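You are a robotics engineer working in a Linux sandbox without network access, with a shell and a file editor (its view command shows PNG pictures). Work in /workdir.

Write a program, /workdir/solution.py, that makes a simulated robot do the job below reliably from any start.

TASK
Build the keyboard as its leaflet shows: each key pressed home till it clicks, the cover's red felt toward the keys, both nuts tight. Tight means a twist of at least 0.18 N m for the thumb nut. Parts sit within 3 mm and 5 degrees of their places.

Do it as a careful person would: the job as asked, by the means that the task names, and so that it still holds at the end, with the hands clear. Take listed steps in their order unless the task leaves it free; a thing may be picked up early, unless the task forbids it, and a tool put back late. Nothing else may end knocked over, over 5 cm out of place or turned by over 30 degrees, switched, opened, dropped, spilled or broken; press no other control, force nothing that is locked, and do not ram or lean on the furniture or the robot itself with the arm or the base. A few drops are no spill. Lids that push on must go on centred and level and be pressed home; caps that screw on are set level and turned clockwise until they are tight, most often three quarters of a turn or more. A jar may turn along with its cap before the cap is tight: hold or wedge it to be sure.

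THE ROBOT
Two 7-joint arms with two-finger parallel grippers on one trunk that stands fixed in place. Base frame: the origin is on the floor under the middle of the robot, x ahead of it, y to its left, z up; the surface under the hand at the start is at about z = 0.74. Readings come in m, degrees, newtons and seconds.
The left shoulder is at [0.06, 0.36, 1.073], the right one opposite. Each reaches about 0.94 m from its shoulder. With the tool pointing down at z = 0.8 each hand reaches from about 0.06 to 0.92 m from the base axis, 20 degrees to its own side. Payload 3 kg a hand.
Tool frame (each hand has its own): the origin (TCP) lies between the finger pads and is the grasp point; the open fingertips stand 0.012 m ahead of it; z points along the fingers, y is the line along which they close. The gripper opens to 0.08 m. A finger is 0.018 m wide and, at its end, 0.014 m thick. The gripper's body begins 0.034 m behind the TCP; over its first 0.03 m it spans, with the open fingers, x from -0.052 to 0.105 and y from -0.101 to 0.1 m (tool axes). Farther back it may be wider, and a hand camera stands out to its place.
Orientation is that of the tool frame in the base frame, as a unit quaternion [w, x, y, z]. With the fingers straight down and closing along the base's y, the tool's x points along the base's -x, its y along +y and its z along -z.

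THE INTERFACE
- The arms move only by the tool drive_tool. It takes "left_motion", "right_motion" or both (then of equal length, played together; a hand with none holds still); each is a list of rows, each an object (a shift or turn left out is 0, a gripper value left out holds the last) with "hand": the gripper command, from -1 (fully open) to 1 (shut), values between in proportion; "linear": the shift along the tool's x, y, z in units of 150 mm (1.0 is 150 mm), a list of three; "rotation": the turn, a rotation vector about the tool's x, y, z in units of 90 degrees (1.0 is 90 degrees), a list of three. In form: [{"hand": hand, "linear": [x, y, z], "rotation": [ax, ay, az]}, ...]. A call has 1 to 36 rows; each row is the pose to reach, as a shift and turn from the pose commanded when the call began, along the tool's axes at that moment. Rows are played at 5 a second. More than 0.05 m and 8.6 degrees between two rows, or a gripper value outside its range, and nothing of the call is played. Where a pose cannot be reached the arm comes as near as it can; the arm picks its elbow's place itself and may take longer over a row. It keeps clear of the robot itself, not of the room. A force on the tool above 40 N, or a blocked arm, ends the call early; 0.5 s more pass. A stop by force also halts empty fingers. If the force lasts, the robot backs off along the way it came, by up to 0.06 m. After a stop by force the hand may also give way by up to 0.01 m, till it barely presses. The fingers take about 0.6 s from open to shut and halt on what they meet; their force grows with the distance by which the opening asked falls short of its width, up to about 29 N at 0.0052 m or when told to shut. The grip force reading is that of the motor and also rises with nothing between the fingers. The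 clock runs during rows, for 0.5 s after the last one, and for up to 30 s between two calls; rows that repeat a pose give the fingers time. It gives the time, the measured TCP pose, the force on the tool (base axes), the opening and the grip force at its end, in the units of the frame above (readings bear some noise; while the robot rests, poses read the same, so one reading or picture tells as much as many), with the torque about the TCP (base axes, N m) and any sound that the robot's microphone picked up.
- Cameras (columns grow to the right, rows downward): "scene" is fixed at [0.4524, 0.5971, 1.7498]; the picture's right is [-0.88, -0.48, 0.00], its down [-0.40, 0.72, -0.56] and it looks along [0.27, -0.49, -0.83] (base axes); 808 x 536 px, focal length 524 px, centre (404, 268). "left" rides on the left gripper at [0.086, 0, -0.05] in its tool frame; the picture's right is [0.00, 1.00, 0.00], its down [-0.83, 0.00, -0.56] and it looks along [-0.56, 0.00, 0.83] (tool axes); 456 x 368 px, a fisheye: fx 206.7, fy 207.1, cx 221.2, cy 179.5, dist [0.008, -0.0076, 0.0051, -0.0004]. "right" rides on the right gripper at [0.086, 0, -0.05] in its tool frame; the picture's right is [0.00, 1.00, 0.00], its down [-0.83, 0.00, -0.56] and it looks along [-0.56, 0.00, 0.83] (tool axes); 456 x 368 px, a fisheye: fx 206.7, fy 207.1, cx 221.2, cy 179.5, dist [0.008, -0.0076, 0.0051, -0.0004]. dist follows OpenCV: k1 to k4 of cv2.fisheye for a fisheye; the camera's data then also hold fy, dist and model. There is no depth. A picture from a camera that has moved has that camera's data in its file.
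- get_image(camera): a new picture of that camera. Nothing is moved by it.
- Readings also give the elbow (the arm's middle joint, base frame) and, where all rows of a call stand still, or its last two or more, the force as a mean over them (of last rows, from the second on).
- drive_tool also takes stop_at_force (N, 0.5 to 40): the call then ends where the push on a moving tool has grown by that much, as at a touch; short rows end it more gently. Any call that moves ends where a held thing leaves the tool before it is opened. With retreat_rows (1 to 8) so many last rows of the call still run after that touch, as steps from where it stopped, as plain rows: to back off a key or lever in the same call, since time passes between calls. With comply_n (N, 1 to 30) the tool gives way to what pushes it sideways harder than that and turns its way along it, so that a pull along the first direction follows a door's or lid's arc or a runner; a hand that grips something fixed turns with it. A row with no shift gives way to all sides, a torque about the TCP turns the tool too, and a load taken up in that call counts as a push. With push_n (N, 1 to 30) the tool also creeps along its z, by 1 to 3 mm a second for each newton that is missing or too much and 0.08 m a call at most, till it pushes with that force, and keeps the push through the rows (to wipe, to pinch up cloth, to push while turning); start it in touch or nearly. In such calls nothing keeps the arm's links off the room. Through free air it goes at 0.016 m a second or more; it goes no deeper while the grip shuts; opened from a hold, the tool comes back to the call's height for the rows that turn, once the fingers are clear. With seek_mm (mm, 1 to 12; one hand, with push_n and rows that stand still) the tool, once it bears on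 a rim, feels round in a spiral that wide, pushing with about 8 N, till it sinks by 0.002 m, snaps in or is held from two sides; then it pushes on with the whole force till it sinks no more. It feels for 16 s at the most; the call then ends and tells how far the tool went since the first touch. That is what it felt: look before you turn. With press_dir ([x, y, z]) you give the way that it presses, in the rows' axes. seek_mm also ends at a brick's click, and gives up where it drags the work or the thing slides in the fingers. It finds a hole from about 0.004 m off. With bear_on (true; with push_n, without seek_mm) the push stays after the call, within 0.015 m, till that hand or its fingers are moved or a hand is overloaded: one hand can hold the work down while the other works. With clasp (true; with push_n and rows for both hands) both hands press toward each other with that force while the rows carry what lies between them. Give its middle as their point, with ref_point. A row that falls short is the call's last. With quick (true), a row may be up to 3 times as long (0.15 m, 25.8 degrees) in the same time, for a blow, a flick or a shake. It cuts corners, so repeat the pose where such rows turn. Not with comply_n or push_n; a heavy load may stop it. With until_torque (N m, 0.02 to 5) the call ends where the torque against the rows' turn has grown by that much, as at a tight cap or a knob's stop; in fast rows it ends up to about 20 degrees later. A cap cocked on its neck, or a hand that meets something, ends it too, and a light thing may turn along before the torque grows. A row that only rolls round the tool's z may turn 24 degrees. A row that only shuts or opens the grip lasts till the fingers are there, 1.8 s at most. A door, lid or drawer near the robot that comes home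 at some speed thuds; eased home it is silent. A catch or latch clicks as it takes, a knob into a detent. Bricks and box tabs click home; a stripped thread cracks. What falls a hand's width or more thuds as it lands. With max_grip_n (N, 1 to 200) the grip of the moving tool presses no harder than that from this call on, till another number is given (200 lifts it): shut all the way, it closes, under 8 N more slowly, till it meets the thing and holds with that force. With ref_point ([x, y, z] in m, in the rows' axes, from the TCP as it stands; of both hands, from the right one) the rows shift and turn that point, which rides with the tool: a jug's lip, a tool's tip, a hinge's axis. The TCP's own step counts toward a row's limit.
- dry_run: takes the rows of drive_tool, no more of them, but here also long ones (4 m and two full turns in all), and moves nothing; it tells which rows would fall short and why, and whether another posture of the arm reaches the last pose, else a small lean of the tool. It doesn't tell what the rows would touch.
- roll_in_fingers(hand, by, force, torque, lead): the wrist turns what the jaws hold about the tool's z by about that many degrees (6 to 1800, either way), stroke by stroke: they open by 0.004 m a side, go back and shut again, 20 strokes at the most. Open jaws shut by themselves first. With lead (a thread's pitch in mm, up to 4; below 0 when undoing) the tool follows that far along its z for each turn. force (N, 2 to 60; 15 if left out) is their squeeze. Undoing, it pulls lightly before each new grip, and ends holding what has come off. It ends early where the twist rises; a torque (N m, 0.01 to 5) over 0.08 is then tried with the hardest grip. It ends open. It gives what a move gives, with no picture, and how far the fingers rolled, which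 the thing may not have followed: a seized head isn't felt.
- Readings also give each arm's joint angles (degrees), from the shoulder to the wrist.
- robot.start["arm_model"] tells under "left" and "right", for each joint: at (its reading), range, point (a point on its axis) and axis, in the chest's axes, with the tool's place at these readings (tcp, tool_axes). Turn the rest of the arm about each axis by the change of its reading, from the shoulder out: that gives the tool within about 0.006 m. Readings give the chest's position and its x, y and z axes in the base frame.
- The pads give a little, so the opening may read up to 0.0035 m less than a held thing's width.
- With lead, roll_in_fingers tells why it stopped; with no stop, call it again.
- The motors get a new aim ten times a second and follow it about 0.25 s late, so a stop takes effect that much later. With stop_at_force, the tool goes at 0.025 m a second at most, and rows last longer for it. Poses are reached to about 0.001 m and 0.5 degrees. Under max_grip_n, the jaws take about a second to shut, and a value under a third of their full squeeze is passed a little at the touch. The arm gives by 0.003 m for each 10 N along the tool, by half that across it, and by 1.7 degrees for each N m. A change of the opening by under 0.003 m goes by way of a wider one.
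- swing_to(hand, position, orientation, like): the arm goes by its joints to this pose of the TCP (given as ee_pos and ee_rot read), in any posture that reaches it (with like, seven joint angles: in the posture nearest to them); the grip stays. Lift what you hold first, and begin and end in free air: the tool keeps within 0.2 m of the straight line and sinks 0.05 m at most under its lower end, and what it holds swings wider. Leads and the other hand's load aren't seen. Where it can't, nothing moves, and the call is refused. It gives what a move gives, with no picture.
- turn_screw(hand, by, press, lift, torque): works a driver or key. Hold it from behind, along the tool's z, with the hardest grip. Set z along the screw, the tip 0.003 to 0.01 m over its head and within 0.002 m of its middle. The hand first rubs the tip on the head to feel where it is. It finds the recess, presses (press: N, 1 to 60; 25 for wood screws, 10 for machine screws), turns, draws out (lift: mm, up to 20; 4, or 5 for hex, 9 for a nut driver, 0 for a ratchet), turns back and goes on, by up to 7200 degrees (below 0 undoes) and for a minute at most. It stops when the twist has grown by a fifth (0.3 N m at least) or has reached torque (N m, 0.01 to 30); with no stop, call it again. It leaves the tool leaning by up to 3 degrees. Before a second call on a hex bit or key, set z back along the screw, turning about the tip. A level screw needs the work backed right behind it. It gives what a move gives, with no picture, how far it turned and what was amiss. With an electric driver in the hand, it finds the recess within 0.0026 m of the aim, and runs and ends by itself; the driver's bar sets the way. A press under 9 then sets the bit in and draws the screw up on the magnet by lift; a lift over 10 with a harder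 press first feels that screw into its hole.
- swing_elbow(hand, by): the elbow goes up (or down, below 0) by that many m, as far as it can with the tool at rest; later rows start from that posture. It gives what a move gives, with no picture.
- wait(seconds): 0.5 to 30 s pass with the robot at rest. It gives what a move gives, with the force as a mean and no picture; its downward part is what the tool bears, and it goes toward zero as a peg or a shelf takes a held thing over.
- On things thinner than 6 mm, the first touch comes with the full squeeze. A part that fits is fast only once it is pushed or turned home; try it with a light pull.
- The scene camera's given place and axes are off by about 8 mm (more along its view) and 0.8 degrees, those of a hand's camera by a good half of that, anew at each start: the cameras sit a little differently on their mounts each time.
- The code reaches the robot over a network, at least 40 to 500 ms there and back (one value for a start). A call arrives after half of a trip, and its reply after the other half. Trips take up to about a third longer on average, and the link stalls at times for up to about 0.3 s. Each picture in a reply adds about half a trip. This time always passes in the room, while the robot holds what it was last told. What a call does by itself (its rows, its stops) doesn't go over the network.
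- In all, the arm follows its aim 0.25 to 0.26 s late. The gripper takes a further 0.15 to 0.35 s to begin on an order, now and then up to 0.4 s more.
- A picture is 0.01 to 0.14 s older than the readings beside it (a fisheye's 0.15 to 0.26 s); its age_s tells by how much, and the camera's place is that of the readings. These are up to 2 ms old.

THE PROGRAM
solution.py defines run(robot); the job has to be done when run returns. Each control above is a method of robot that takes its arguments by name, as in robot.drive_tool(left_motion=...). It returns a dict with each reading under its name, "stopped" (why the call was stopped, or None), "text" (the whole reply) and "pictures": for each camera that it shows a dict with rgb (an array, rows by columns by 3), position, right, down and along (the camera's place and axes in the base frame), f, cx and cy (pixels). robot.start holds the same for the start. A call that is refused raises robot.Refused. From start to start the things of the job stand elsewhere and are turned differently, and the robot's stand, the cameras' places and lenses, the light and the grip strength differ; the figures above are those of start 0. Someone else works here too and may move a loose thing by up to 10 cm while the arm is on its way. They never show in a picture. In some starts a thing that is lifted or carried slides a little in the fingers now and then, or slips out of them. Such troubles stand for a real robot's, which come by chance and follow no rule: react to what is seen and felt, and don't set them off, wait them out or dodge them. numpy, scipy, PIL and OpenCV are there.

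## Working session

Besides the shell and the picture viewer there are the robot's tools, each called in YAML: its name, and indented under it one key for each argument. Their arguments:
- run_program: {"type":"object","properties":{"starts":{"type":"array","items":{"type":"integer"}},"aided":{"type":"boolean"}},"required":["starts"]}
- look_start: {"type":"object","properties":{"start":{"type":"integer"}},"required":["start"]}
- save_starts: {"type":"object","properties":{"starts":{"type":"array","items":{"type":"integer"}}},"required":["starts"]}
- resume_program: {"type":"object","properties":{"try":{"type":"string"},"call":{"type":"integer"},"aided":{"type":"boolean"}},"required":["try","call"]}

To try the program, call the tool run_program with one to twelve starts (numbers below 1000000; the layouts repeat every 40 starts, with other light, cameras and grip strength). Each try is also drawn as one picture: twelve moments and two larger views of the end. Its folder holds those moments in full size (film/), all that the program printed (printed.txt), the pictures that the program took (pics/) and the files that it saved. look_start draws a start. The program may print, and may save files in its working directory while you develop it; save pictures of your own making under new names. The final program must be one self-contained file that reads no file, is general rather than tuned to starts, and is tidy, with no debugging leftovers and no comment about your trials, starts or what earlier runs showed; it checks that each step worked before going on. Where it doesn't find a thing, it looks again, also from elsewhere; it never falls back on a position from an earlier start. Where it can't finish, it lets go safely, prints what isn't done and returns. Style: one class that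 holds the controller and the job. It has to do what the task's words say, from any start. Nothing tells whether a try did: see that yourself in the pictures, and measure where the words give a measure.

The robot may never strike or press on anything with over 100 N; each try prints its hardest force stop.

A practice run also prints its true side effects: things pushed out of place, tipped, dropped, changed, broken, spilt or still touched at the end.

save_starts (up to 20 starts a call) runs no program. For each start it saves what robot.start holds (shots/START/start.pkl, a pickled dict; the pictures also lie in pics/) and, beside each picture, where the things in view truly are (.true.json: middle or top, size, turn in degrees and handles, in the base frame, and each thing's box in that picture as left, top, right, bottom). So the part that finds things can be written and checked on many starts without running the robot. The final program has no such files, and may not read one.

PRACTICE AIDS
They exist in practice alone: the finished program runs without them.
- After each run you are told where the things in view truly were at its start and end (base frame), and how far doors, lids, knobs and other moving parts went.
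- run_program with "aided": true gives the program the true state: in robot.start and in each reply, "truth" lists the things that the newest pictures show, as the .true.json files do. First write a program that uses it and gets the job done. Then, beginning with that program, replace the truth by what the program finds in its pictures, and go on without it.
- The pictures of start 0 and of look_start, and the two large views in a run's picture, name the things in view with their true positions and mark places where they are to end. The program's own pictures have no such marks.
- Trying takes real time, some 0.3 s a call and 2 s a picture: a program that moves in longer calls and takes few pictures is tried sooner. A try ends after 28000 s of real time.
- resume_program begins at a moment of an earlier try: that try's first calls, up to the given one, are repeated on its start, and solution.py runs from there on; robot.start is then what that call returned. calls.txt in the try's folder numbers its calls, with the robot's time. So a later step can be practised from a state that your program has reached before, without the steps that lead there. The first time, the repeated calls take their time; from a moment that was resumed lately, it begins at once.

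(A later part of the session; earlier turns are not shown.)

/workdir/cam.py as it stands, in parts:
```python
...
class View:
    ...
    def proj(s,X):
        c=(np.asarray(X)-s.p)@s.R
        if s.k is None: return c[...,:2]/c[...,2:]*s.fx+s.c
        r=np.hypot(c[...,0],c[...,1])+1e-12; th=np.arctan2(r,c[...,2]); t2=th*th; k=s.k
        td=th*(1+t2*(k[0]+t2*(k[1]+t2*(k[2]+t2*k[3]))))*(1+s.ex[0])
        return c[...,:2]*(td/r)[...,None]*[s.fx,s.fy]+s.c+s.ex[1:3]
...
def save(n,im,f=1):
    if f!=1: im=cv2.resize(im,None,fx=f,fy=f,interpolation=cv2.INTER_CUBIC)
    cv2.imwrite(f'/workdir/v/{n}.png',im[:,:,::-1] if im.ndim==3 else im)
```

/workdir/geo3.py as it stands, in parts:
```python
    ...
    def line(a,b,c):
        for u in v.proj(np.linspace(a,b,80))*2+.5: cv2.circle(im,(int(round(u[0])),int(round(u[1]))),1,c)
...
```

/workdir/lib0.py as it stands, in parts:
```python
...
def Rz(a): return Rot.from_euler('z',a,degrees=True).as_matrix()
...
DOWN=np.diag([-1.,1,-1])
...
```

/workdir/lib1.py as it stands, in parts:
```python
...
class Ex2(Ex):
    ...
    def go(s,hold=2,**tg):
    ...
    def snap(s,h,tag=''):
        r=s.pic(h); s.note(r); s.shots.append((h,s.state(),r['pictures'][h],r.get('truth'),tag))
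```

View /workdir/start0/pics/000_scene.png

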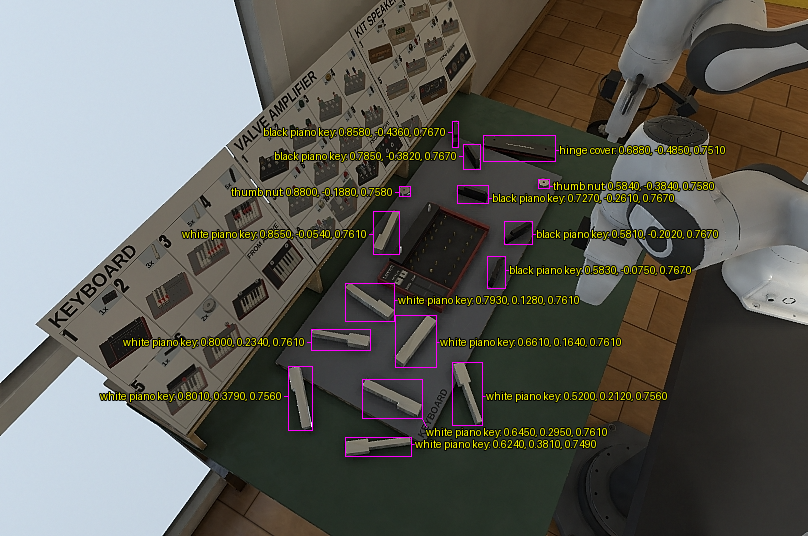

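```bash
cd /workdir && cat geo1.py geo2.py geo3.py; cat shots/0/pics/*scene.true.json | head -80; ls shots/0 shots/0/pics
```

```text
exec(open('ba1.py').read().split("BL=")[0])
d,P=pickle.load(open('cal0.pkl','rb'))
y=60.75-23.5*np.arange(8); yb=(y[:-1]-11.75)[[0,1,3,4,5]]
Q=np.array([[-54.2,a,18.2] for a in y]+[[25.8,a,18.2] for a in y+3.125*np.array([1,0,-1,1,0,0,-1,0])]+[[-14.7,a,18.2] for a in yb]+[[37.3,a,18.2] for a in yb])/1000+[0.724,-0.05,0.752]
out=[]
for (h,v) in B:
    b=blobs(v.rgb); dd=d[h][:6].copy()
    for thr in (4,2,1.5):
        v.set(dd); uv=v.proj(Q); D=np.linalg.norm(b[None]-uv[:,None],axis=2); j=D.argmin(1); ok=D.min(1)<thr
        def res(x):
            v.set(x); return (v.proj(Q[ok])-b[j[ok]]).ravel()
        o=least_squares(res,dd,loss='soft_l1',f_scale=.4,x_scale='jac'); dd=o.x
    v.set(dd); out.append((h,v))
pickle.dump(out,open('baseviews.pkl','wb'))
# plane sweep: median over views at several heights
ims=[]
for z in (0.765,0.779,0.789):
    st=np.array([v.ortho(0.634,0.814,-0.19,0.09,z,0.00025).astype(np.float32) for h,v in out[:10]])
    im=np.clip(np.median(st,0)*1.6,0,255).astype(np.uint8).copy()
    for k in range(-140,141,10):
        cv2.line(im,(int((140-k)*4),0),(int((140-k)*4),8),(0,255,255)); 
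        if k%20==0: cv2.putText(im,str(k),(int((140-k)*4)-10,22),0,.35,(0,255,255))
    for k in range(-90,91,10):
        cv2.line(im,(0,(90-k)*4),(8,(90-k)*4),(0,255,255)); cv2.putText(im,str(k),(10,(90-k)*4+4),0,.35,(0,255,255))
    ims.append(im)
save('a',np.vstack(ims))
from cam import *; from eng import *
V=pickle.load(open('baseviews.pkl','rb')); T=np.eye(4); T[:3,3]=[0.724,-0.05,0.752]
P=[box((-80,80),(-128,128),(0,14)),box((-80,80),(74,128),(0,22)),box((-80,80),(-128,-117),(0,22)),box((47,80),(-117,74),(0,33))]
lines=[((-74,-110,14),(-74,70,14)),((-70,-116,14),(40,-116,14)),((-70,73,14),(40,73,14)),((46,-110,14),(46,70,14)),((-76,78,22),(-76,124,22)),((77,78,22),(77,124,22)),((-70,126,22),(70,126,22)),((-70,77,22),(40,77,22))]
lines+=[((x,y0,22),(x,y1,22)) for x in (26.5,41) for y0,y1 in((81,98),(104,121))]+[((27,y,22),(41,y,22)) for y in (80.5,98.5,103.5,121.5)]
measure([(v,T) for h,v in V],P,lines,rng=3)
ims=[]
for h,v in [V[i] for i in (0,3,5,9,14,13)]:
    im=cv2.resize(np.clip(v.rgb*1.5,0,255).astype(np.uint8),None,fx=2,fy=2,interpolation=cv2.INTER_CUBIC)
    PL=[edges(p)[1] for p in P]
    for p in P+[drum(63.5,y,2.5,(33,54),4) for y in (49,-92)]:
        for a,b,_,_ in edges(p)[0]:
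            q=a+np.linspace(0,1,int(np.linalg.norm(b-a)/.004)+2)[:,None]*(b-a); q=q[~blocked(PL,v.p-T[:3,3],q)]
            for u in v.proj(q+T[:3,3])*2+.5: cv2.circle(im,(int(round(u[0])),int(round(u[1]))),0,(0,255,255))
    ims.append(im[:600])
save('a',np.vstack([np.hstack(ims[i:i+2]) for i in (0,2,4)]))
from cam import *
S=pickle.load(open('runs/004_start0/shots.pkl','rb')); d,_=pickle.load(open('cal0.pkl','rb'))
V=[View(S[i][2],d[S[i][0]][:6]) for i in (10,11,12,20,2,25)]
ims=[]
def ov(v):
    im=cv2.resize(v.rgb,None,fx=2,fy=2,interpolation=cv2.INTER_CUBIC)
    def line(a,b,c):
        for u in v.proj(np.linspace(a,b,80))*2+.5: cv2.circle(im,(int(round(u[0])),int(round(u[1]))),1,c)
    x0,z0,x1,z1=0.905,0.815,1.05,1.055
    line([x0,-.65,z0],[x0,.55,z0],(0,255,255)); line([x1,-.65,z1],[x1,.55,z1],(0,255,255)); line([x0,.55,z0],[x1,.55,z1],(0,255,255))
    for y in (.54,.15,-.25): line([.9,y,.74],[.9,y,.81],(255,0,255))
    line([.89,-.445,.752],[.89,.345,.752],(255,255,0));line([.55,.345,.752],[.89,.345,.752],(255,255,0));line([.55,.345,.752],[.55,-.445,.752],(255,255,0))
    return im
save('a',np.vstack([np.hstack([ov(V[i]),ov(V[i+1])]) for i in (0,2)]))
{"time_s": 0.0, "things": [{"name": "hinge cover", "centre": [0.688, -0.485, 0.751], "size": [0.191, 0.048, 0.01], "yaw": -163.0, "tilt": 7, "foot_top_z": [0.74, 0.763], "box": [483, 135, 555, 161]}, {"name": "white piano key", "centre": [0.801, 0.379, 0.756], "size": [0.022, 0.12, 0.018], "yaw": 44.0, "tilt": 8, "foot_top_z": [0.739, 0.772], "box": [288, 366, 312, 430]}, {"name": "white piano key", "centre": [0.624, 0.381, 0.749], "size": [0.022, 0.12, 0.018], "yaw": 126.0, "tilt": 0, "foot_top_z": [0.74, 0.758], "box": [345, 437, 411, 456]}, {"name": "white piano key", "centre": [0.645, 0.295, 0.761], "size": [0.022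, 0.12, 0.018], "yaw": -87.0, "tilt": 0, "foot_top_z": [0.752, 0.77], "box": [362, 379, 422, 418]}, {"name": "white piano key", "centre": [0.793, 0.128, 0.761], "size": [0.022, 0.12, 0.018], "yaw": -99.0, "tilt": 0, "foot_top_z": [0.752, 0.77], "box": [345, 283, 394, 321]}, {"name": "white piano key", "centre": [0.52, 0.212, 0.756], "size": [0.022, 0.12, 0.018], "yaw": 47.0, "tilt": 9, "foot_top_z": [0.739, 0.773], "box": [452, 362, 482, 425]}, {"name": "white piano key", "centre": [0.8, 0.234, 0.761], "size": [0.022, 0.12, 0.018], "yaw": -72.0, "tilt": 0, "foot_top_z": [0.752, 0.77], "box": [311, 329, 370, 350]}, {"name": "white piano key", "centre": [0.855, -0.054, 0.761], "size": [0.022, 0.12, 0.018], "yaw": -170.0, "tilt": 0, "foot_top_z": [0.752, 0.77], "box": [373, 211, 399, 254]}, {"name": "white piano key", "centre": [0.661, 0.164, 0.761], "size": [0.022, 0.12, 0.018], "yaw": 174.0, "tilt": 0, "foot_top_z": [0.752, 0.77], "box": [395, 315, 436, 367]}, {"name": "black piano key", "centre": [0.785, -0.382, 0.767], "size": [0.012, 0.077, 0.03], "yaw": -130.0, "tilt": 0, "foot_top_z": [0.752, 0.781], "box": [463, 144, 480, 169]}, {"name": "black piano key", "centre": [0.583, -0.075, 0.767], "size": [0.012, 0.077, 0.03], "yaw": -176.0, "tilt": 0, "foot_top_z": [0.752, 0.781], "box": [487, 256, 505, 288]}, {"name": "black piano key", "centre": [0.727, -0.261, 0.767], "size": [0.012, 0.077, 0.03], "yaw": -85.0, "tilt": 0, "foot_top_z": [0.752, 0.781], "box": [457, 185, 488, 203]}, {"name": "black piano key", "centre": [0.581, -0.202, 0.767], "size": [0.012, 0.077, 0.03], "yaw": -27.0, "tilt": 0, "foot_top_z": [0.752, 0.781], "box": [504, 221, 532, 244]}, {"name": "black piano key", "centre": [0.858, -0.436, 0.767], "size": [0.012, 0.077, 0.03], "yaw": 27.0, "tilt": 0, "foot_top_z":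 [0.752, 0.781], "box": [452, 121, 458, 147]}, {"name": "thumb nut", "centre": [0.88, -0.188, 0.758], "size": [0.026, 0.026, 0.013], "yaw": -55.0, "tilt": 0, "foot_top_z": [0.752, 0.765], "box": [399, 186, 410, 196]}, {"name": "thumb nut", "centre": [0.584, -0.384, 0.758], "size": [0.026, 0.026, 0.013], "yaw": -10.0, "tilt": 0, "foot_top_z": [0.752, 0.765], "box": [538, 179, 549, 188]}]}shots/0:
pics
start.pkl

shots/0/pics:
000_left.json
000_left.png
000_left.true.json
000_right.json
000_right.png
000_right.true.json
000_scene.json
000_scene.png
000_scene.true.json
```

```bash
cd /workdir && cat > t1.py <<'E'
from cam import *
import glob
ims=[]
for n in (2,4,13,18,28,35):
    S,things=pickle.load(open(f'runs/005_start{n}/shots.pkl','rb'))
    for i,s in enumerate(S):
        if isinstance(s[4],tuple):
            t=s[4][1]
            if 'white' in t['name']: continue
            v=View(s[2]); uv=v.proj(np.array(t['centre']))
            x,y=int(uv[0]),int(uv[1]); r=70 if 'cover' not in t['name'] else 140
            if 'nut' in t['name']: r=35
            im=cv2.copyMakeBorder(v.rgb,200,200,200,200,0)[y+200-r:y+200+r,x+200-r:x+200+r]
            if im.shape[:2]!=(2*r,2*r): continue
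            im=(255*(im/255.)**0.6).astype(np.uint8)
            im=cv2.resize(im,(210,210),interpolation=cv2.INTER_CUBIC).copy()
            cv2.putText(im,f'{n}/{i} {t["tilt"]}',(3,12),0,.4,(255,255,0))
            ims.append((t['name'],im))
ims.sort(key=lambda a:a[0]); print(len(ims))
ims=[a[1] for a in ims]
while len(ims)%8: ims.append(ims[0]*0)
G=np.vstack([np.hstack(ims[i:i+8]) for i in range(0,len(ims),8)])
save('a',G[:1050]); save('b',G[1050:])
E
python3 t1.py
```

```text
72
```

View /workdir/v/a.png

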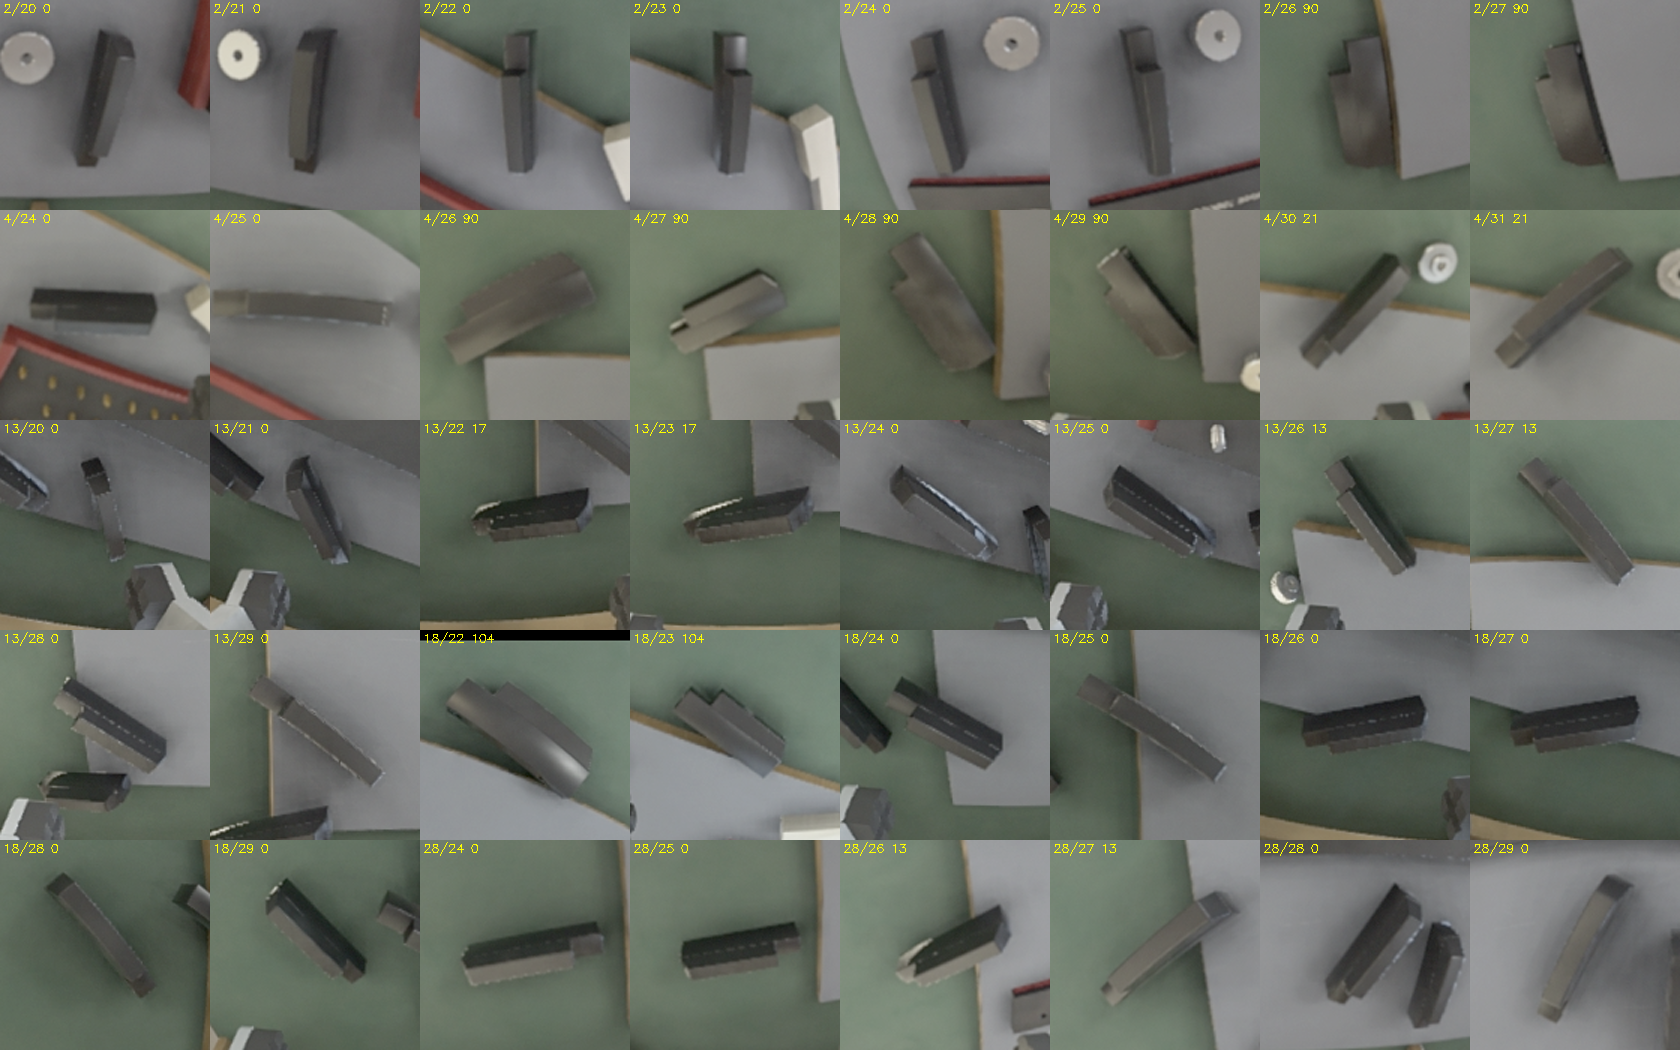

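View /workdir/v/b.png

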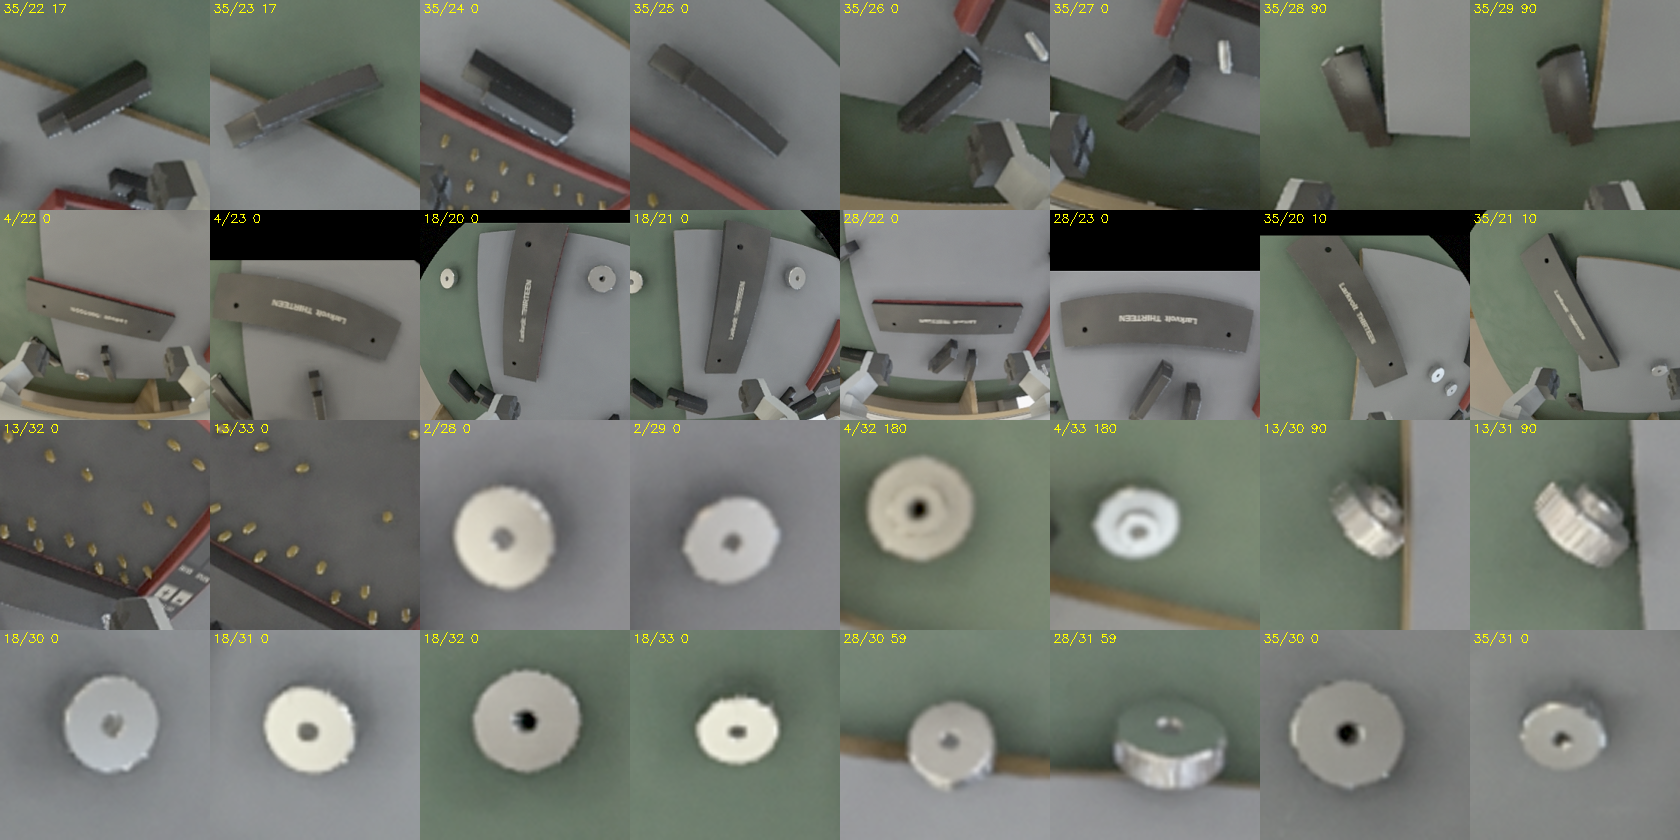

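```bash
cd /workdir && cat > t2.py <<'E'
from cam import *
S=pickle.load(open('runs/004_start0/shots.pkl','rb')); d,_=pickle.load(open('cal0.pkl','rb'))
import json
T=json.load(open('shots/0/pics/000_scene.true.json'))['things']
def rect(v,c,a,z,L=0.075,W=0.025,res=0.00025):
    ax=np.array([np.cos(a),np.sin(a),0]); ay=np.array([-np.sin(a),np.cos(a),0])
    xs=np.arange(-L,L,res); ys=np.arange(W,-W,-res)
    X=np.array([c[0],c[1],z])+xs[None,:,None]*ax+ys[:,None,None]*ay
    uv=v.proj(X).astype(np.float32); return cv2.remap(v.rgb,uv[...,0],uv[...,1],cv2.INTER_CUBIC)
ims=[]
for t in T:
    if 'white' not in t['name']: continue
    c=np.array(t['centre']); best=sorted(range(0,23),key=lambda i:np.linalg.norm(View(S[i][2]).p-c)+0.001*np.linalg.norm(View(S[i][2]).proj(c)-[221,160]))[:2]
    row=[]
    for i in best:
        v=View(S[i][2],d[S[i][0]][:6]); im=rect(v,c,np.radians(t['yaw']+90),c[2]+0.009).copy()
        for k in range(-70,71,10): cv2.line(im,(300+4*k,0),(300+4*k,8 if k else 16),(255,255,0))
        for k in range(-20,21,5): cv2.line(im,(0,100+4*k),(8 if k else 16,100+4*k),(255,255,0))
        cv2.putText(im,f"{i} {t['centre']} {t['yaw']} {t['tilt']}",(20,190),0,.45,(255,255,0)); row.append(im)
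    ims.append(np.hstack(row))
save('a',np.vstack(ims))
E
python3 t2.py
```

```text
(no output)
```

View /workdir/v/a.png

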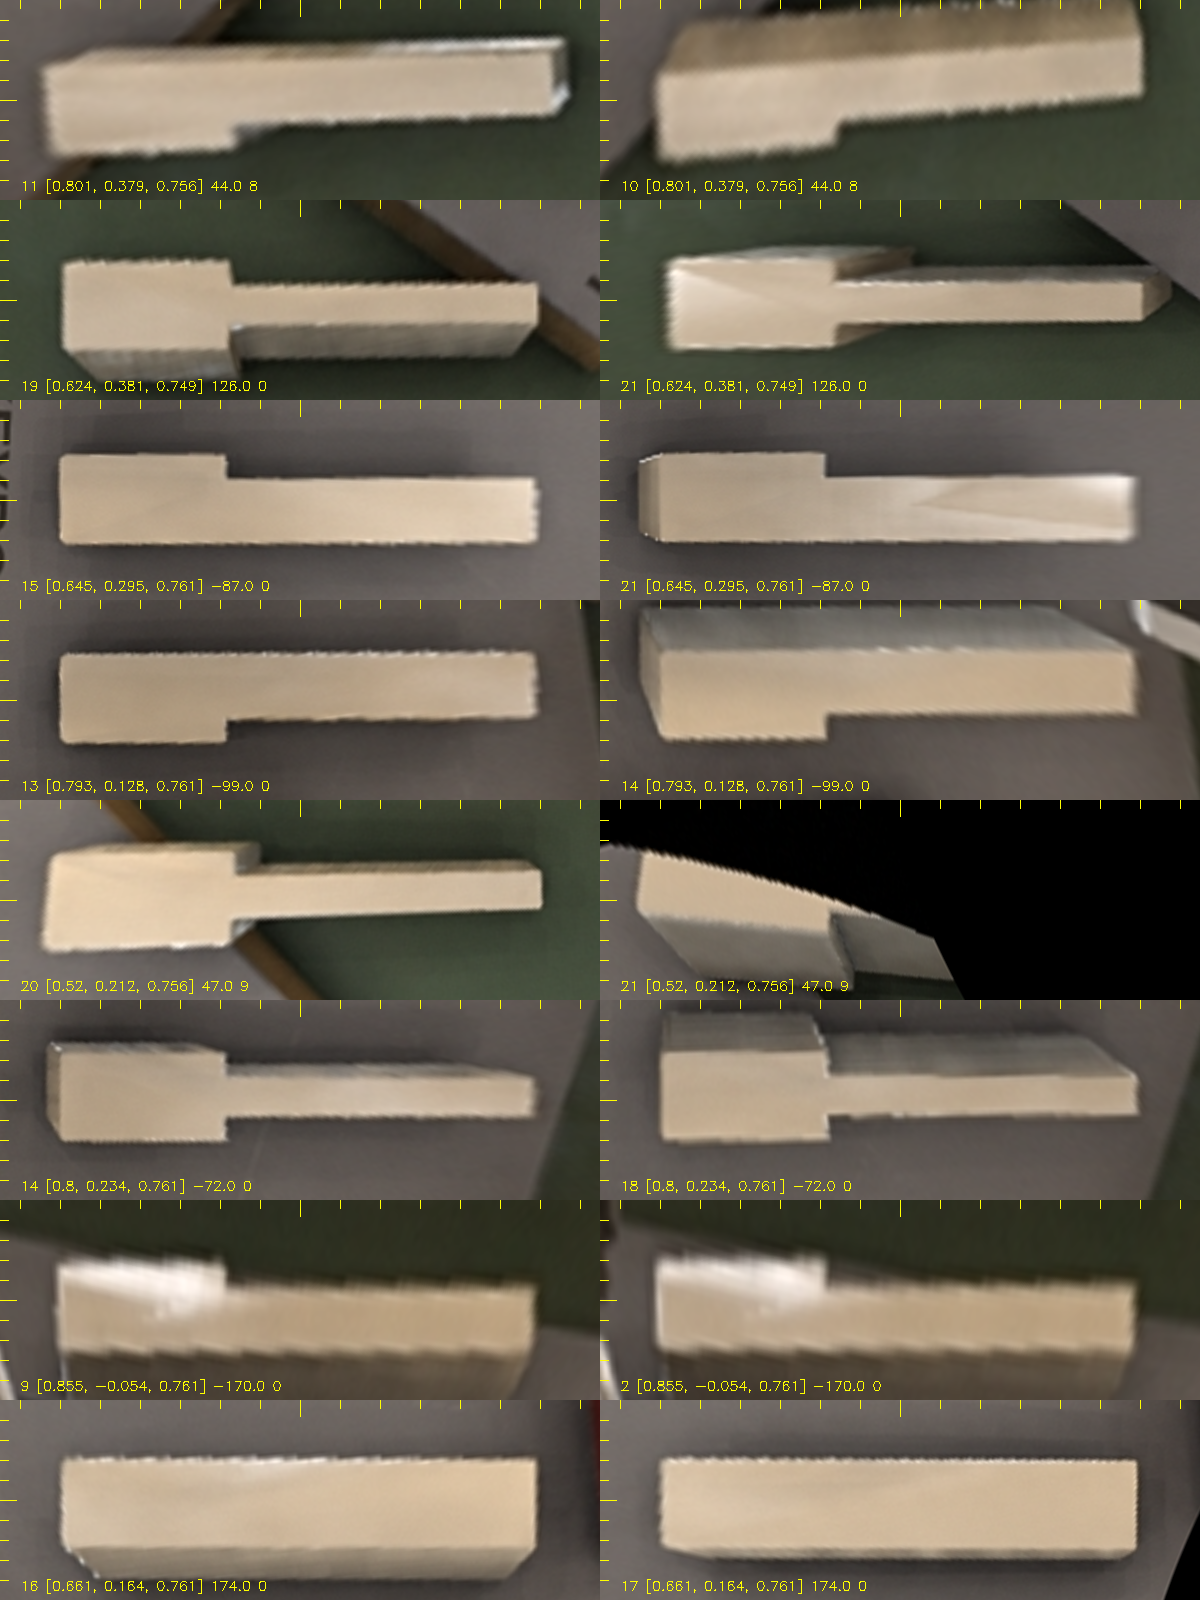

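```bash
cd /workdir && cat > ex1.py <<'E'
def run(robot):
    e=Ex2(robot); log=open('log.txt','w')
    def call(tag,**kw):
        e.s=robot.drive_tool(**kw); log.write(tag+'\n'+e.s['text']+'\n\n'); log.flush()
        h='left' if 'left_motion' in kw else 'right'
        print(tag,e.s[h+'_ee_pos'],e.s[h+'_wrist_force'],e.s[h+'_width'],e.s['stopped'],e.s['time_s'],[k for k in e.s if 'left' not in k and 'right' not in k and 'chest' not in k])
    def goto(h,p,R):
        e.go(**{h:(p,R)}); e.go(**{h:(p,R)})
    C=np.array([0.724,-0.05,0.752])
    e.go(right=((0.45,-0.45,1.0),DOWN))
    for h,c,yaw,off,slot,w,dx in [('left',(0.793,0.128),-9,3.125,0,15.75,0),('left',(0.8,0.234),18,0,1,9.5,0),('left',(0.645,0.295),3,-3.125,2,15.75,0.002)]:
        m=h+'_motion'
        R=Rz(yaw); g=np.array([c[0],c[1],0.776])+R@[-0.005,off/1000,0]
        e.go(**{h:(g+[0,0,0.06],R@DOWN)}); call('open',**{m:[{'hand':1-(w+16)/40}]})
        goto(h,g,R@DOWN); call('shut',**{m:[{'hand':1}]})
        e.go(**{h:(g+[0,0,0.07],R@DOWN)})
        home=C+np.array([-14.2-5,60.75-23.5*slot+off,14+18+6])/1000+[dx,0,0]
        e.go(**{h:(home+[0,0,0.04],DOWN)}); goto(h,home+[0,0,0.016],DOWN); e.snap(h,'over')
        if slot==0:
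            for k in range(10):
                call('down',**{m:[{'linear':[0,0,2/150]}]*2},stop_at_force=25)
                if e.s['stopped']: break
        else:
            call('down',**{m:[{'linear':[0,0,k*2/150]} for k in range(1,9)]},stop_at_force=5)
            if slot==2: call('seek',**{m:[{}]*2},push_n=10,seek_mm=4)
        e.snap(h,'down')
        call('open',**{m:[{'hand':1-(w+10)/40}]}); e.snap(h,'open')
        goto(h,home+[0,0,0.025],DOWN); call('shut',**{m:[{'hand':1}]})
        call('touch',**{m:[{'linear':[0,0,k*3/150]} for k in range(1,10)]},stop_at_force=3)
        for k in range(8):
            call('press',**{m:[{'linear':[0,0,2/150]}]*2})
            if e.s['stopped'] or abs(e.s[h+'_wrist_force'][2])>30: break
        goto(h,home+[0,0,0.06],DOWN); e.snap(h,'after')
    pickle.dump(e.shots,open('shots.pkl','wb'))
E
cat lib0.py lib1.py ex1.py | sed "s/^            print('go'.*/            pass/" > solution.py
```

```text
(no output)
```

run_program:
  starts: [0]
  aided: true

```text
start 0: the program ran to its end; ended at 121 s after 98 calls; force stops 0; side effects: none; picture: runs/006_start0/film.png
truly, at the start (base frame, m): hinge cover middle [0.688, -0.485, 0.751], turned -163.0 degrees; white piano key middle [0.801, 0.379, 0.756], turned 44.0 degrees; white piano key middle [0.624, 0.381, 0.749], turned 126.0 degrees; white piano key middle [0.645, 0.295, 0.761], turned -87.0 degrees; white piano key middle [0.793, 0.128, 0.761], turned -99.0 degrees; white piano key middle [0.52, 0.212, 0.756], turned 47.0 degrees; white piano key middle [0.8, 0.234, 0.761], turned -72.0 degrees; white piano key middle [0.855, -0.054, 0.761], turned -170.0 degrees; white piano key middle [0.661, 0.164, 0.761], turned 174.0 degrees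; black piano key middle [0.785, -0.382, 0.767], turned -130.0 degrees; black piano key middle [0.583, -0.075, 0.767], turned -176.0 degrees; black piano key middle [0.727, -0.261, 0.767], turned -85.0 degrees; black piano key middle [0.581, -0.202, 0.767], turned -27.0 degrees; black piano key middle [0.858, -0.436, 0.767], turned 27.0 degrees; thumb nut middle [0.88, -0.188, 0.758], turned -55.0 degrees; thumb nut middle [0.584, -0.384, 0.758], turned -10.0 degrees
truly, at the end (base frame, m): hinge cover middle [0.688, -0.486, 0.751], turned -163.0 degrees; white piano key middle [0.801, 0.379, 0.756], turned 44.0 degrees; white piano key middle [0.624, 0.381, 0.749], turned 126.0 degrees; white piano key middle [0.71, -0.036, 0.775], turned -90.0 degrees; white piano key middle [0.71, 0.01, 0.776], turned -90.0 degrees; white piano key middle [0.52, 0.212, 0.756], turned 47.0 degrees; white piano key middle [0.71, -0.013, 0.775], turned -90.0 degrees; white piano key middle [0.855, -0.054, 0.761], turned -170.0 degrees; white piano key middle [0.661, 0.164, 0.761], turned 174.0 degrees; black piano key middle [0.785, -0.382, 0.767], turned -130.0 degrees; black piano key middle [0.583, -0.075, 0.767], turned -176.0 degrees; black piano key middle [0.727, -0.261, 0.767], turned -85.0 degrees; black piano key middle [0.581, -0.202, 0.767], turned -27.0 degrees; black piano key middle [0.858, -0.436, 0.767], turned 27.0 degrees; thumb nut middle [0.88, -0.188, 0.758], turned -55.0 degrees; thumb nut middle [0.584, -0.384, 0.758], turned -10.0 degrees
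.0 None 76.2 ['stopped', 'text', 'time_s', 'truth', 'pictures']
press [0.7061, -0.0135, 0.7962] [-11.4, 7.8, 24.2] 0.0 None 77.2 ['stopped', 'text', 'time_s', 'truth', 'pictures']
press [0.7062, -0.0135, 0.7962] [-14.2, 8.5, 29.9] 0.0 None 78.2 ['stopped', 'text', 'time_s', 'truth', 'pictures']
open [0.6398, 0.2918, 0.8367] [-0.8, -0.8, 0.1] 0.0319 None 84.5 ['stopped', 'text', 'time_s', 'truth', 'pictures']
shut [0.6403, 0.2919, 0.776] [-0.1, 0.0, -0.4] 0.0154 None 88.6 ['stopped', 'text', 'time_s', 'truth', 'pictures']
down [0.7068, -0.0402, 0.8042] [-0.4, 0.6, 0.3] 0.0154 stopped in row 4 (left hand): the force on the tool changed by as much as was asked; the commanded pose now lies on the row's line, as far along as the tool got 96.7 ['stopped', 'text', 'time_s', 'truth', 'pictures']
seek [0.7038, -0.0389, 0.7963] [0.1, 0.4, 1.1] 0.0153 stopped in row 2 (left hand): it sank and bears again, or is held from two sides; the commanded pose is now the measured one 101.7 ['stopped', 'text', 'time_s', 'truth', 'pictures']
open [0.7037, -0.0389, 0.7963] [-0.3, 1.0, -0.3] 0.0262 None 103.4 ['stopped', 'text', 'time_s', 'truth', 'pictures']
shut [0.7066, -0.0397, 0.8147] [-0.2, -0.1, 1.2] 0.0001 None 107.7 ['stopped', 'text', 'time_s', 'truth', 'pictures']
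touch [0.7067, -0.0397, 0.7967] [0.5, 0.7, 0.8] 0.0001 stopped in row 8 (left hand): the force on the tool changed by as much as was asked; the commanded pose now lies on the row's line, as far along as the tool got 109.9 ['stopped', 'text', 'time_s', 'heard', 'truth', 'pictures']
press [0.7067, -0.0397, 0.7967] [-1.2, 0.6, 4.6] 0.0001 None 111.0 ['stopped', 'text', 'time_s', 'truth', 'pictures']
press [0.7067, -0.0398, 0.7967] [-3.3, 1.8, 6.7] 0.0001 None 112.0 ['stopped', 'text', 'time_s', 'truth', 'pictures']
press [0.7066, -0.0399, 0.7967] [-3.7, 1.9, 8.3] 0.0001 None 113.0 ['stopped', 'text', 'time_s', 'truth', 'pictures']
press [0.7066, -0.0401, 0.7967] [-5.2, 3.7, 12.5] 0.0001 None 114.0 ['stopped', 'text', 'time_s', 'truth', 'pictures']
press [0.7066, -0.0402, 0.7967] [-7.2, 4.3, 16.7] 0.0001 None 115.1 ['stopped', 'text', 'time_s', 'truth', 'pictures']
press [0.7066, -0.0402, 0.7966] [-8.6, 5.7, 19.7] 0.0001 None 116.1 ['stopped', 'text', 'time_s', 'truth', 'pictures']
press [0.7066, -0.0399, 0.7963] [-9.2, 4.5, 21.4] 0.0001 None 117.1 ['stopped', 'text', 'time_s', 'truth', 'pictures']
press [0.7066, -0.04, 0.7963] [-9.6, 5.4, 25.7] 0.0001 None 118.1 ['stopped', 'text', 'time_s', 'truth', 'pictures']
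```

```bash
cd /workdir && cut -c1-150 runs/006_start0/printed.txt | sed "s/\['stopped.*//" | head -40; grep -n -i "heard" -B16 -A3 runs/006_start0/log.txt | cut -c1-200 | grep -v right_ | head -80; cat > t3.py <<'E'
from cam import *
S=pickle.load(open('runs/006_start0/shots.pkl','rb'))[2:]
ims=[s[2]['rgb'] for s in S]
save('a',np.vstack([np.hstack(ims[i:i+4]) for i in (0,4,8)]))
E
python3 t3.py
```

```text
open [0.7859, 0.1339, 0.8374] [-0.1, -0.2, -0.3] 0.0323 None 5.8 
shut [0.7885, 0.131, 0.7758] [0.5, 1.2, 0.2] 0.0153 None 9.9 
down [0.7051, 0.0136, 0.8041] [-0.4, -0.2, -0.2] 0.0153 None 17.0 
down [0.705, 0.0137, 0.8027] [0.3, 0.5, 0.7] 0.0153 None 18.1 
down [0.7051, 0.0135, 0.801] [-0.2, -0.4, 0.3] 0.0153 None 19.1 
down [0.7052, 0.0137, 0.799] [-0.3, 0.3, -1.3] 0.0153 None 20.1 
down [0.705, 0.0137, 0.7971] [0.3, -0.1, 0.4] 0.0153 None 21.2 
down [0.7051, 0.0136, 0.795] [0.7, 0.5, -0.4] 0.0153 None 22.2 
down [0.7049, 0.0136, 0.7939] [-0.3, 0.2, 0.3] 0.0153 None 23.2 
down [0.705, 0.0136, 0.792] [0.4, -0.4, 0.2] 0.0153 None 24.3 
down [0.7049, 0.0135, 0.7895] [-0.6, -0.1, -0.6] 0.0153 None 25.3 
down [0.7049, 0.0136, 0.7895] [-2.1, 0.3, 3.1] 0.0153 None 26.3 
open [0.7049, 0.0136, 0.7896] [-0.6, -0.3, 0.1] 0.0255 None 28.6 
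shut [0.7055, 0.0137, 0.815] [-0.1, 0.3, 0.1] 0.0 None 32.9 
touch [0.7057, 0.0126, 0.7965] [0.8, 0.3, 1.1] 0.0 stopped in row 8 (left hand): the force on the tool changed by as much as was asked; the commanded 
press [0.7057, 0.0127, 0.7965] [0.0, -2.1, 2.4] 0.0 None 36.2 
press [0.7057, 0.0126, 0.7965] [-3.1, 1.6, 6.1] 0.0 None 37.2 
press [0.7057, 0.0125, 0.7965] [-3.3, 1.4, 10.1] 0.0 None 38.2 
press [0.7057, 0.0124, 0.7965] [-4.3, 1.8, 13.2] 0.0 None 39.3 
press [0.7058, 0.0123, 0.7964] [-6.7, 2.4, 17.0] 0.0 None 40.3 
press [0.7059, 0.0122, 0.7964] [-9.9, 4.7, 22.6] 0.0 None 41.4 
press [0.7059, 0.0121, 0.7964] [-11.0, 5.4, 26.9] 0.0 None 42.5 
press [0.706, 0.0121, 0.7964] [-12.7, 6.0, 30.4] 0.0 None 43.5 
open [0.7969, 0.2339, 0.8382] [0.0, 0.3, -0.5] 0.0258 None 49.6 
shut [0.7948, 0.2323, 0.7752] [0.6, -0.4, 1.1] 0.0093 None 53.7 
down [0.705, -0.0135, 0.7959] [-1.0, -0.4, 0.1] 0.0093 stopped in row 7 (left hand): the force on the tool changed by as much as was asked; the comman
open [0.7053, -0.0157, 0.7972] [0.3, -2.8, 2.0] 0.0188 None 63.5 
shut [0.7058, -0.0133, 0.815] [-0.8, -0.4, -0.5] 0.0 None 67.7 
touch [0.7058, -0.0131, 0.7963] [0.3, 0.0, 0.5] 0.0 stopped in row 8 (left hand): the force on the tool changed by as much as was asked; the commanded
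press [0.7058, -0.0131, 0.7963] [-1.8, 1.0, 3.8] 0.0 None 71.1 
press [0.7059, -0.0132, 0.7963] [-5.2, 3.7, 7.7] 0.0 None 72.1 
press [0.706, -0.0134, 0.7963] [-6.3, 5.1, 10.8] 0.0 None 73.1 
press [0.706, -0.0135, 0.7963] [-6.5, 4.1, 13.8] 0.0 None 74.1 
press [0.706, -0.0135, 0.7962] [-8.5, 5.6, 18.1] 0.0 None 75.2 
press [0.7061, -0.0135, 0.7962] [-9.4, 6.3, 20.7] 0.0 None 76.2 
press [0.7061, -0.0135, 0.7962] [-11.4, 7.8, 24.2] 0.0 None 77.2 
press [0.7062, -0.0135, 0.7962] [-14.2, 8.5, 29.9] 0.0 None 78.2 
open [0.6398, 0.2918, 0.8367] [-0.8, -0.8, 0.1] 0.0319 None 84.5 
shut [0.6403, 0.2919, 0.776] [-0.1, 0.0, -0.4] 0.0154 None 88.6 
down [0.7068, -0.0402, 0.8042] [-0.4, 0.6, 0.3] 0.0154 stopped in row 4 (left hand): the force on the tool changed by as much as was asked; the comman
230-left_moment: [0.18, -0.05, 0.05]
231-left_width: 0.0153
232-left_finger_force: 29.4
233-left_joint angles: [29.0, 53.9, -0.9, 78.2, 0.4, 48.0, 28.3]
234-left_elbow: [0.325, 0.2148, 1.1954]
243-left joints allow a turn about the tool's z of: [260.0, -110.0]
244-chest position: [0.0001, -0.0001, 1.073]
245-chest axes: [[1.0, 0.0, 0.0], [0.0, 1.0, 0.0], [0.0, 0.0, 1.0]]
246:heard: snap
247-
248-down
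249-time_s: 26.3
--
595-left_width: 0.0188
596-left_finger_force: 0.0
597-left_joint angles: [30.1, 56.0, 0.1, 73.0, -0.3, 50.9, 30.4]
598-left_elbow: [0.3273, 0.2038, 1.1821]
608-left joints allow a turn about the tool's z of: [260.0, -100.0]
609-chest position: [-0.0001, -0.0001, 1.073]
610-chest axes: [[1.0, 0.0, 0.0], [0.0, 1.0, 0.0001], [0.0, -0.0001, 1.0]]
611:heard: pop
612-
613-shut
614-time_s: 67.7
--
642-left_moment: [0.0, 0.04, -0.02]
643-left_width: 0.0
644-left_finger_force: 21.5
645-left_joint angles: [29.9, 55.9, 0.1, 73.3, -0.3, 50.8, 30.2]
646-left_elbow: [0.3257, 0.206, 1.1817]
655-left joints allow a turn about the tool's z of: [260.0, -100.0]
656-chest position: [-0.0001, 0.0, 1.073]
657-chest axes: [[1.0, 0.0, 0.0], [0.0, 1.0, 0.0], [0.0, 0.0, 1.0]]
658:heard: snap
659-stopped in row 8 (left hand): the force on the tool changed by as much as was asked; the commanded pose now lies on the row's line, as far along as the tool got
660-
661-press
--
987-left_moment: [0.03, 0.0, -0.02]
988-left_width: 0.0001
989-left_finger_force: 21.9
990-left_joint angles: [30.7, 59.1, 1.4, 67.3, -1.1, 53.5, 32.0]
991-left_elbow: [0.3283, 0.197, 1.1635]
1000-left joints allow a turn about the tool's z of: [260.0, -100.0]
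1001-chest position: [-0.0, 0.0, 1.073]
1002-chest axes: [[1.0, 0.0, 0.0], [0.0, 1.0, 0.0], [0.0, 0.0, 1.0]]
1003:heard: snap
1004-stopped in row 8 (left hand): the force on the tool changed by as much as was asked; the commanded pose now lies on the row's line, as far along as the tool got
1005-
1006-press
```

View /workdir/v/a.png

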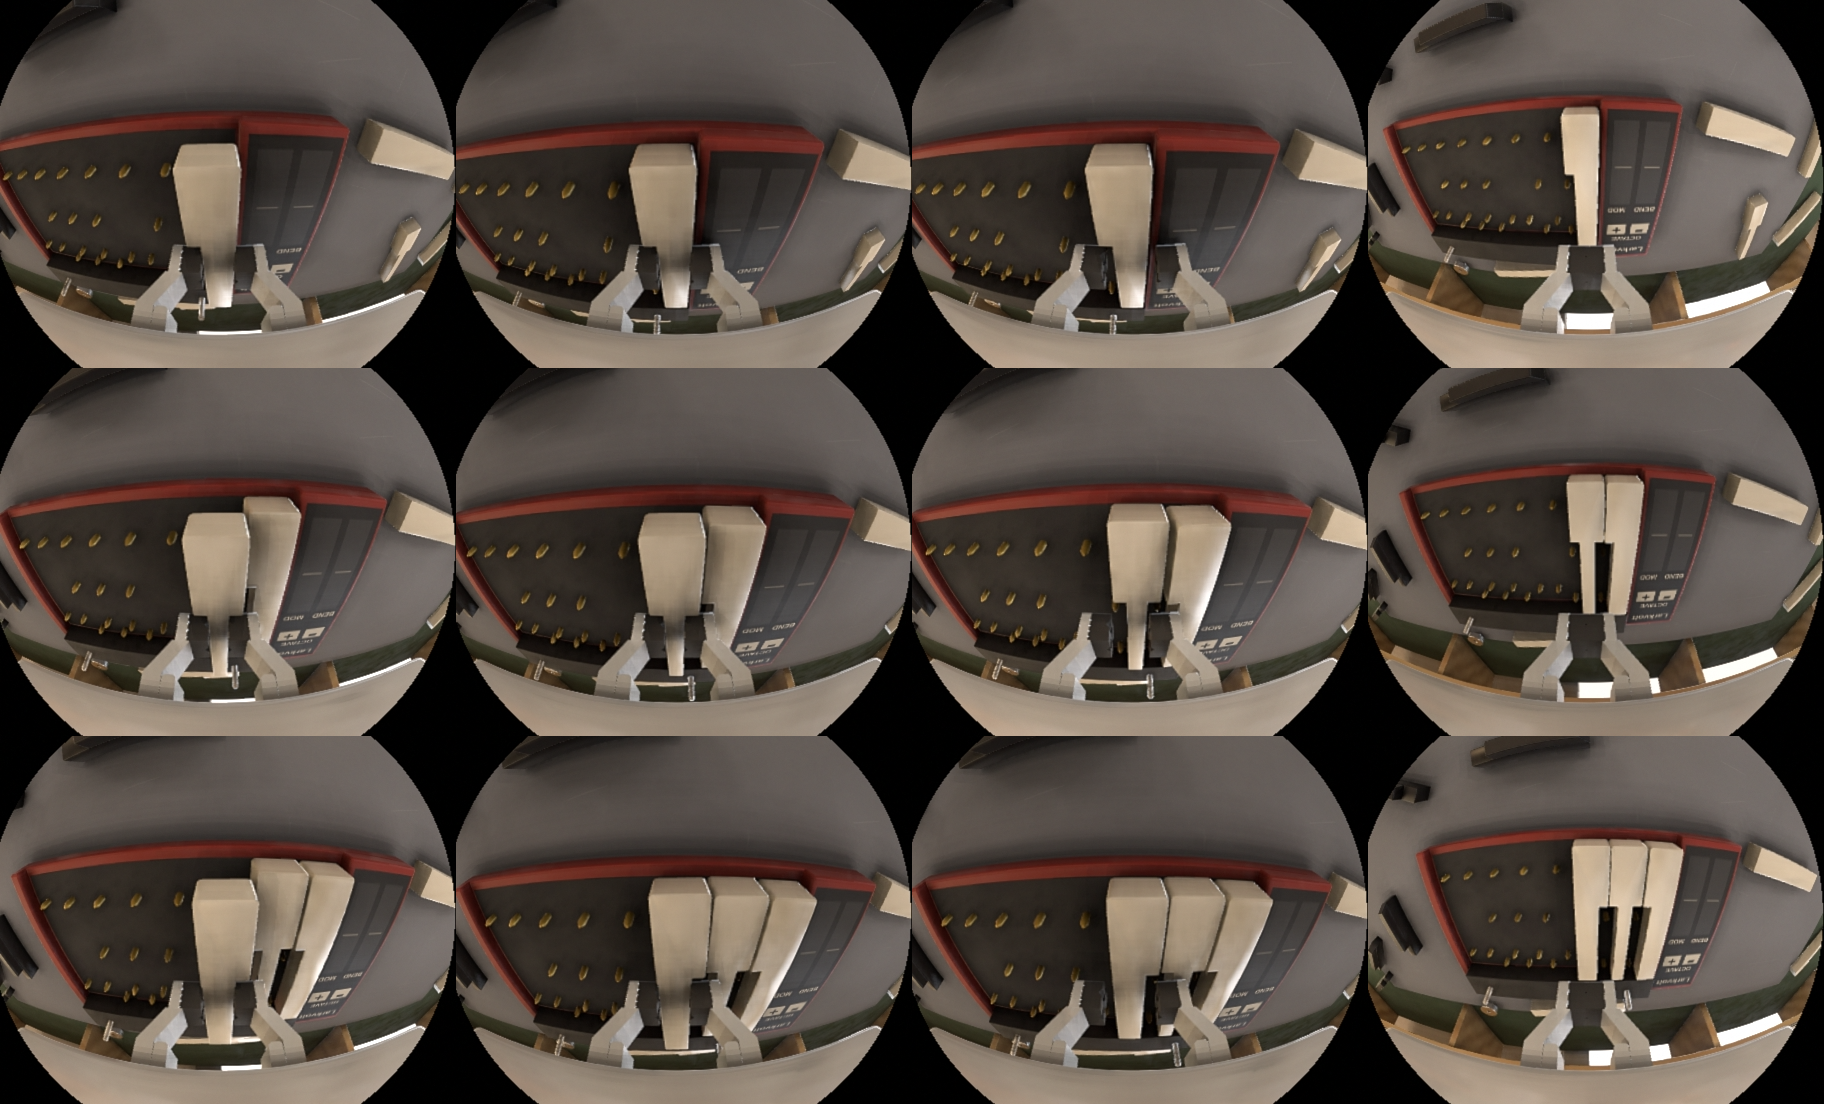

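```bash
cd /workdir && tail -3 runs/006_start0/calls.txt | cut -c1-200; sed -n 220,247p runs/006_start0/log.txt | cut -c1-160; cat > t4.py <<'E'
from cam import *
S=pickle.load(open('runs/004_start0/shots.pkl','rb')); d,_=pickle.load(open('cal0.pkl','rb'))
def rect(v,c,a,z,L,W,res=0.00025):
    ax=np.array([np.cos(a),np.sin(a),0]); ay=np.array([-np.sin(a),np.cos(a),0])
    xs=np.arange(-L,L,res); ys=np.arange(W,-W,-res)
    X=np.array([c[0],c[1],z])+xs[None,:,None]*ax+ys[:,None,None]*ay
    uv=v.proj(X).astype(np.float32); return cv2.remap(v.rgb,uv[...,0],uv[...,1],cv2.INTER_CUBIC)
ims=[(255*(S[i][2]['rgb']/255.)**.6).astype(np.uint8) for i in range(37,46)]
save('a',np.vstack([np.hstack(ims[i:i+3]) for i in (0,3,6)]),1.3)
E
python3 t4.py
```

```text
96 119.6 s drive_tool
97 121.0 s drive_tool
98 121.1 s get_image
right_elbow: [0.0237, -0.3679, 1.3984]
left joints allow a turn about the tool's z of: [260.0, -110.0]
chest position: [0.0001, -0.0001, 1.073]
chest axes: [[1.0, 0.0, 0.0], [0.0, 1.0, 0.0], [0.0, 0.0, 1.0]]

down
time_s: 25.3
left_ee_pos: [0.7049, 0.0135, 0.7895]
left_ee_rot: [0.002, -0.001, 1.0, 0.003]
left_wrist_force: [-0.6, -0.1, -0.6]
left_moment: [0.18, -0.05, 0.05]
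left_width: 0.0153
left_finger_force: 29.4
left_joint angles: [29.0, 53.9, -0.9, 78.2, 0.4, 48.0, 28.3]
left_elbow: [0.325, 0.2148, 1.1954]
right_ee_pos: [0.4501, -0.4532, 1.0005]
right_ee_rot: [0.0, 0.0, 1.0, 0.0]
right_wrist_force: [-0.3, 0.5, 0.9]
right_moment: [0.0, 0.03, 0.03]
right_width: 0.08
right_finger_force: 0.0
right_joint angles: [-4.2, -20.2, -9.3, 151.1, -4.3, 48.9, -10.2]
right_elbow: [0.0237, -0.3679, 1.3984]
left joints allow a turn about the tool's z of: [260.0, -110.0]
chest position: [0.0001, -0.0001, 1.073]
chest axes: [[1.0, 0.0, 0.0], [0.0, 1.0, 0.0], [0.0, 0.0, 1.0]]
heard: snap
```

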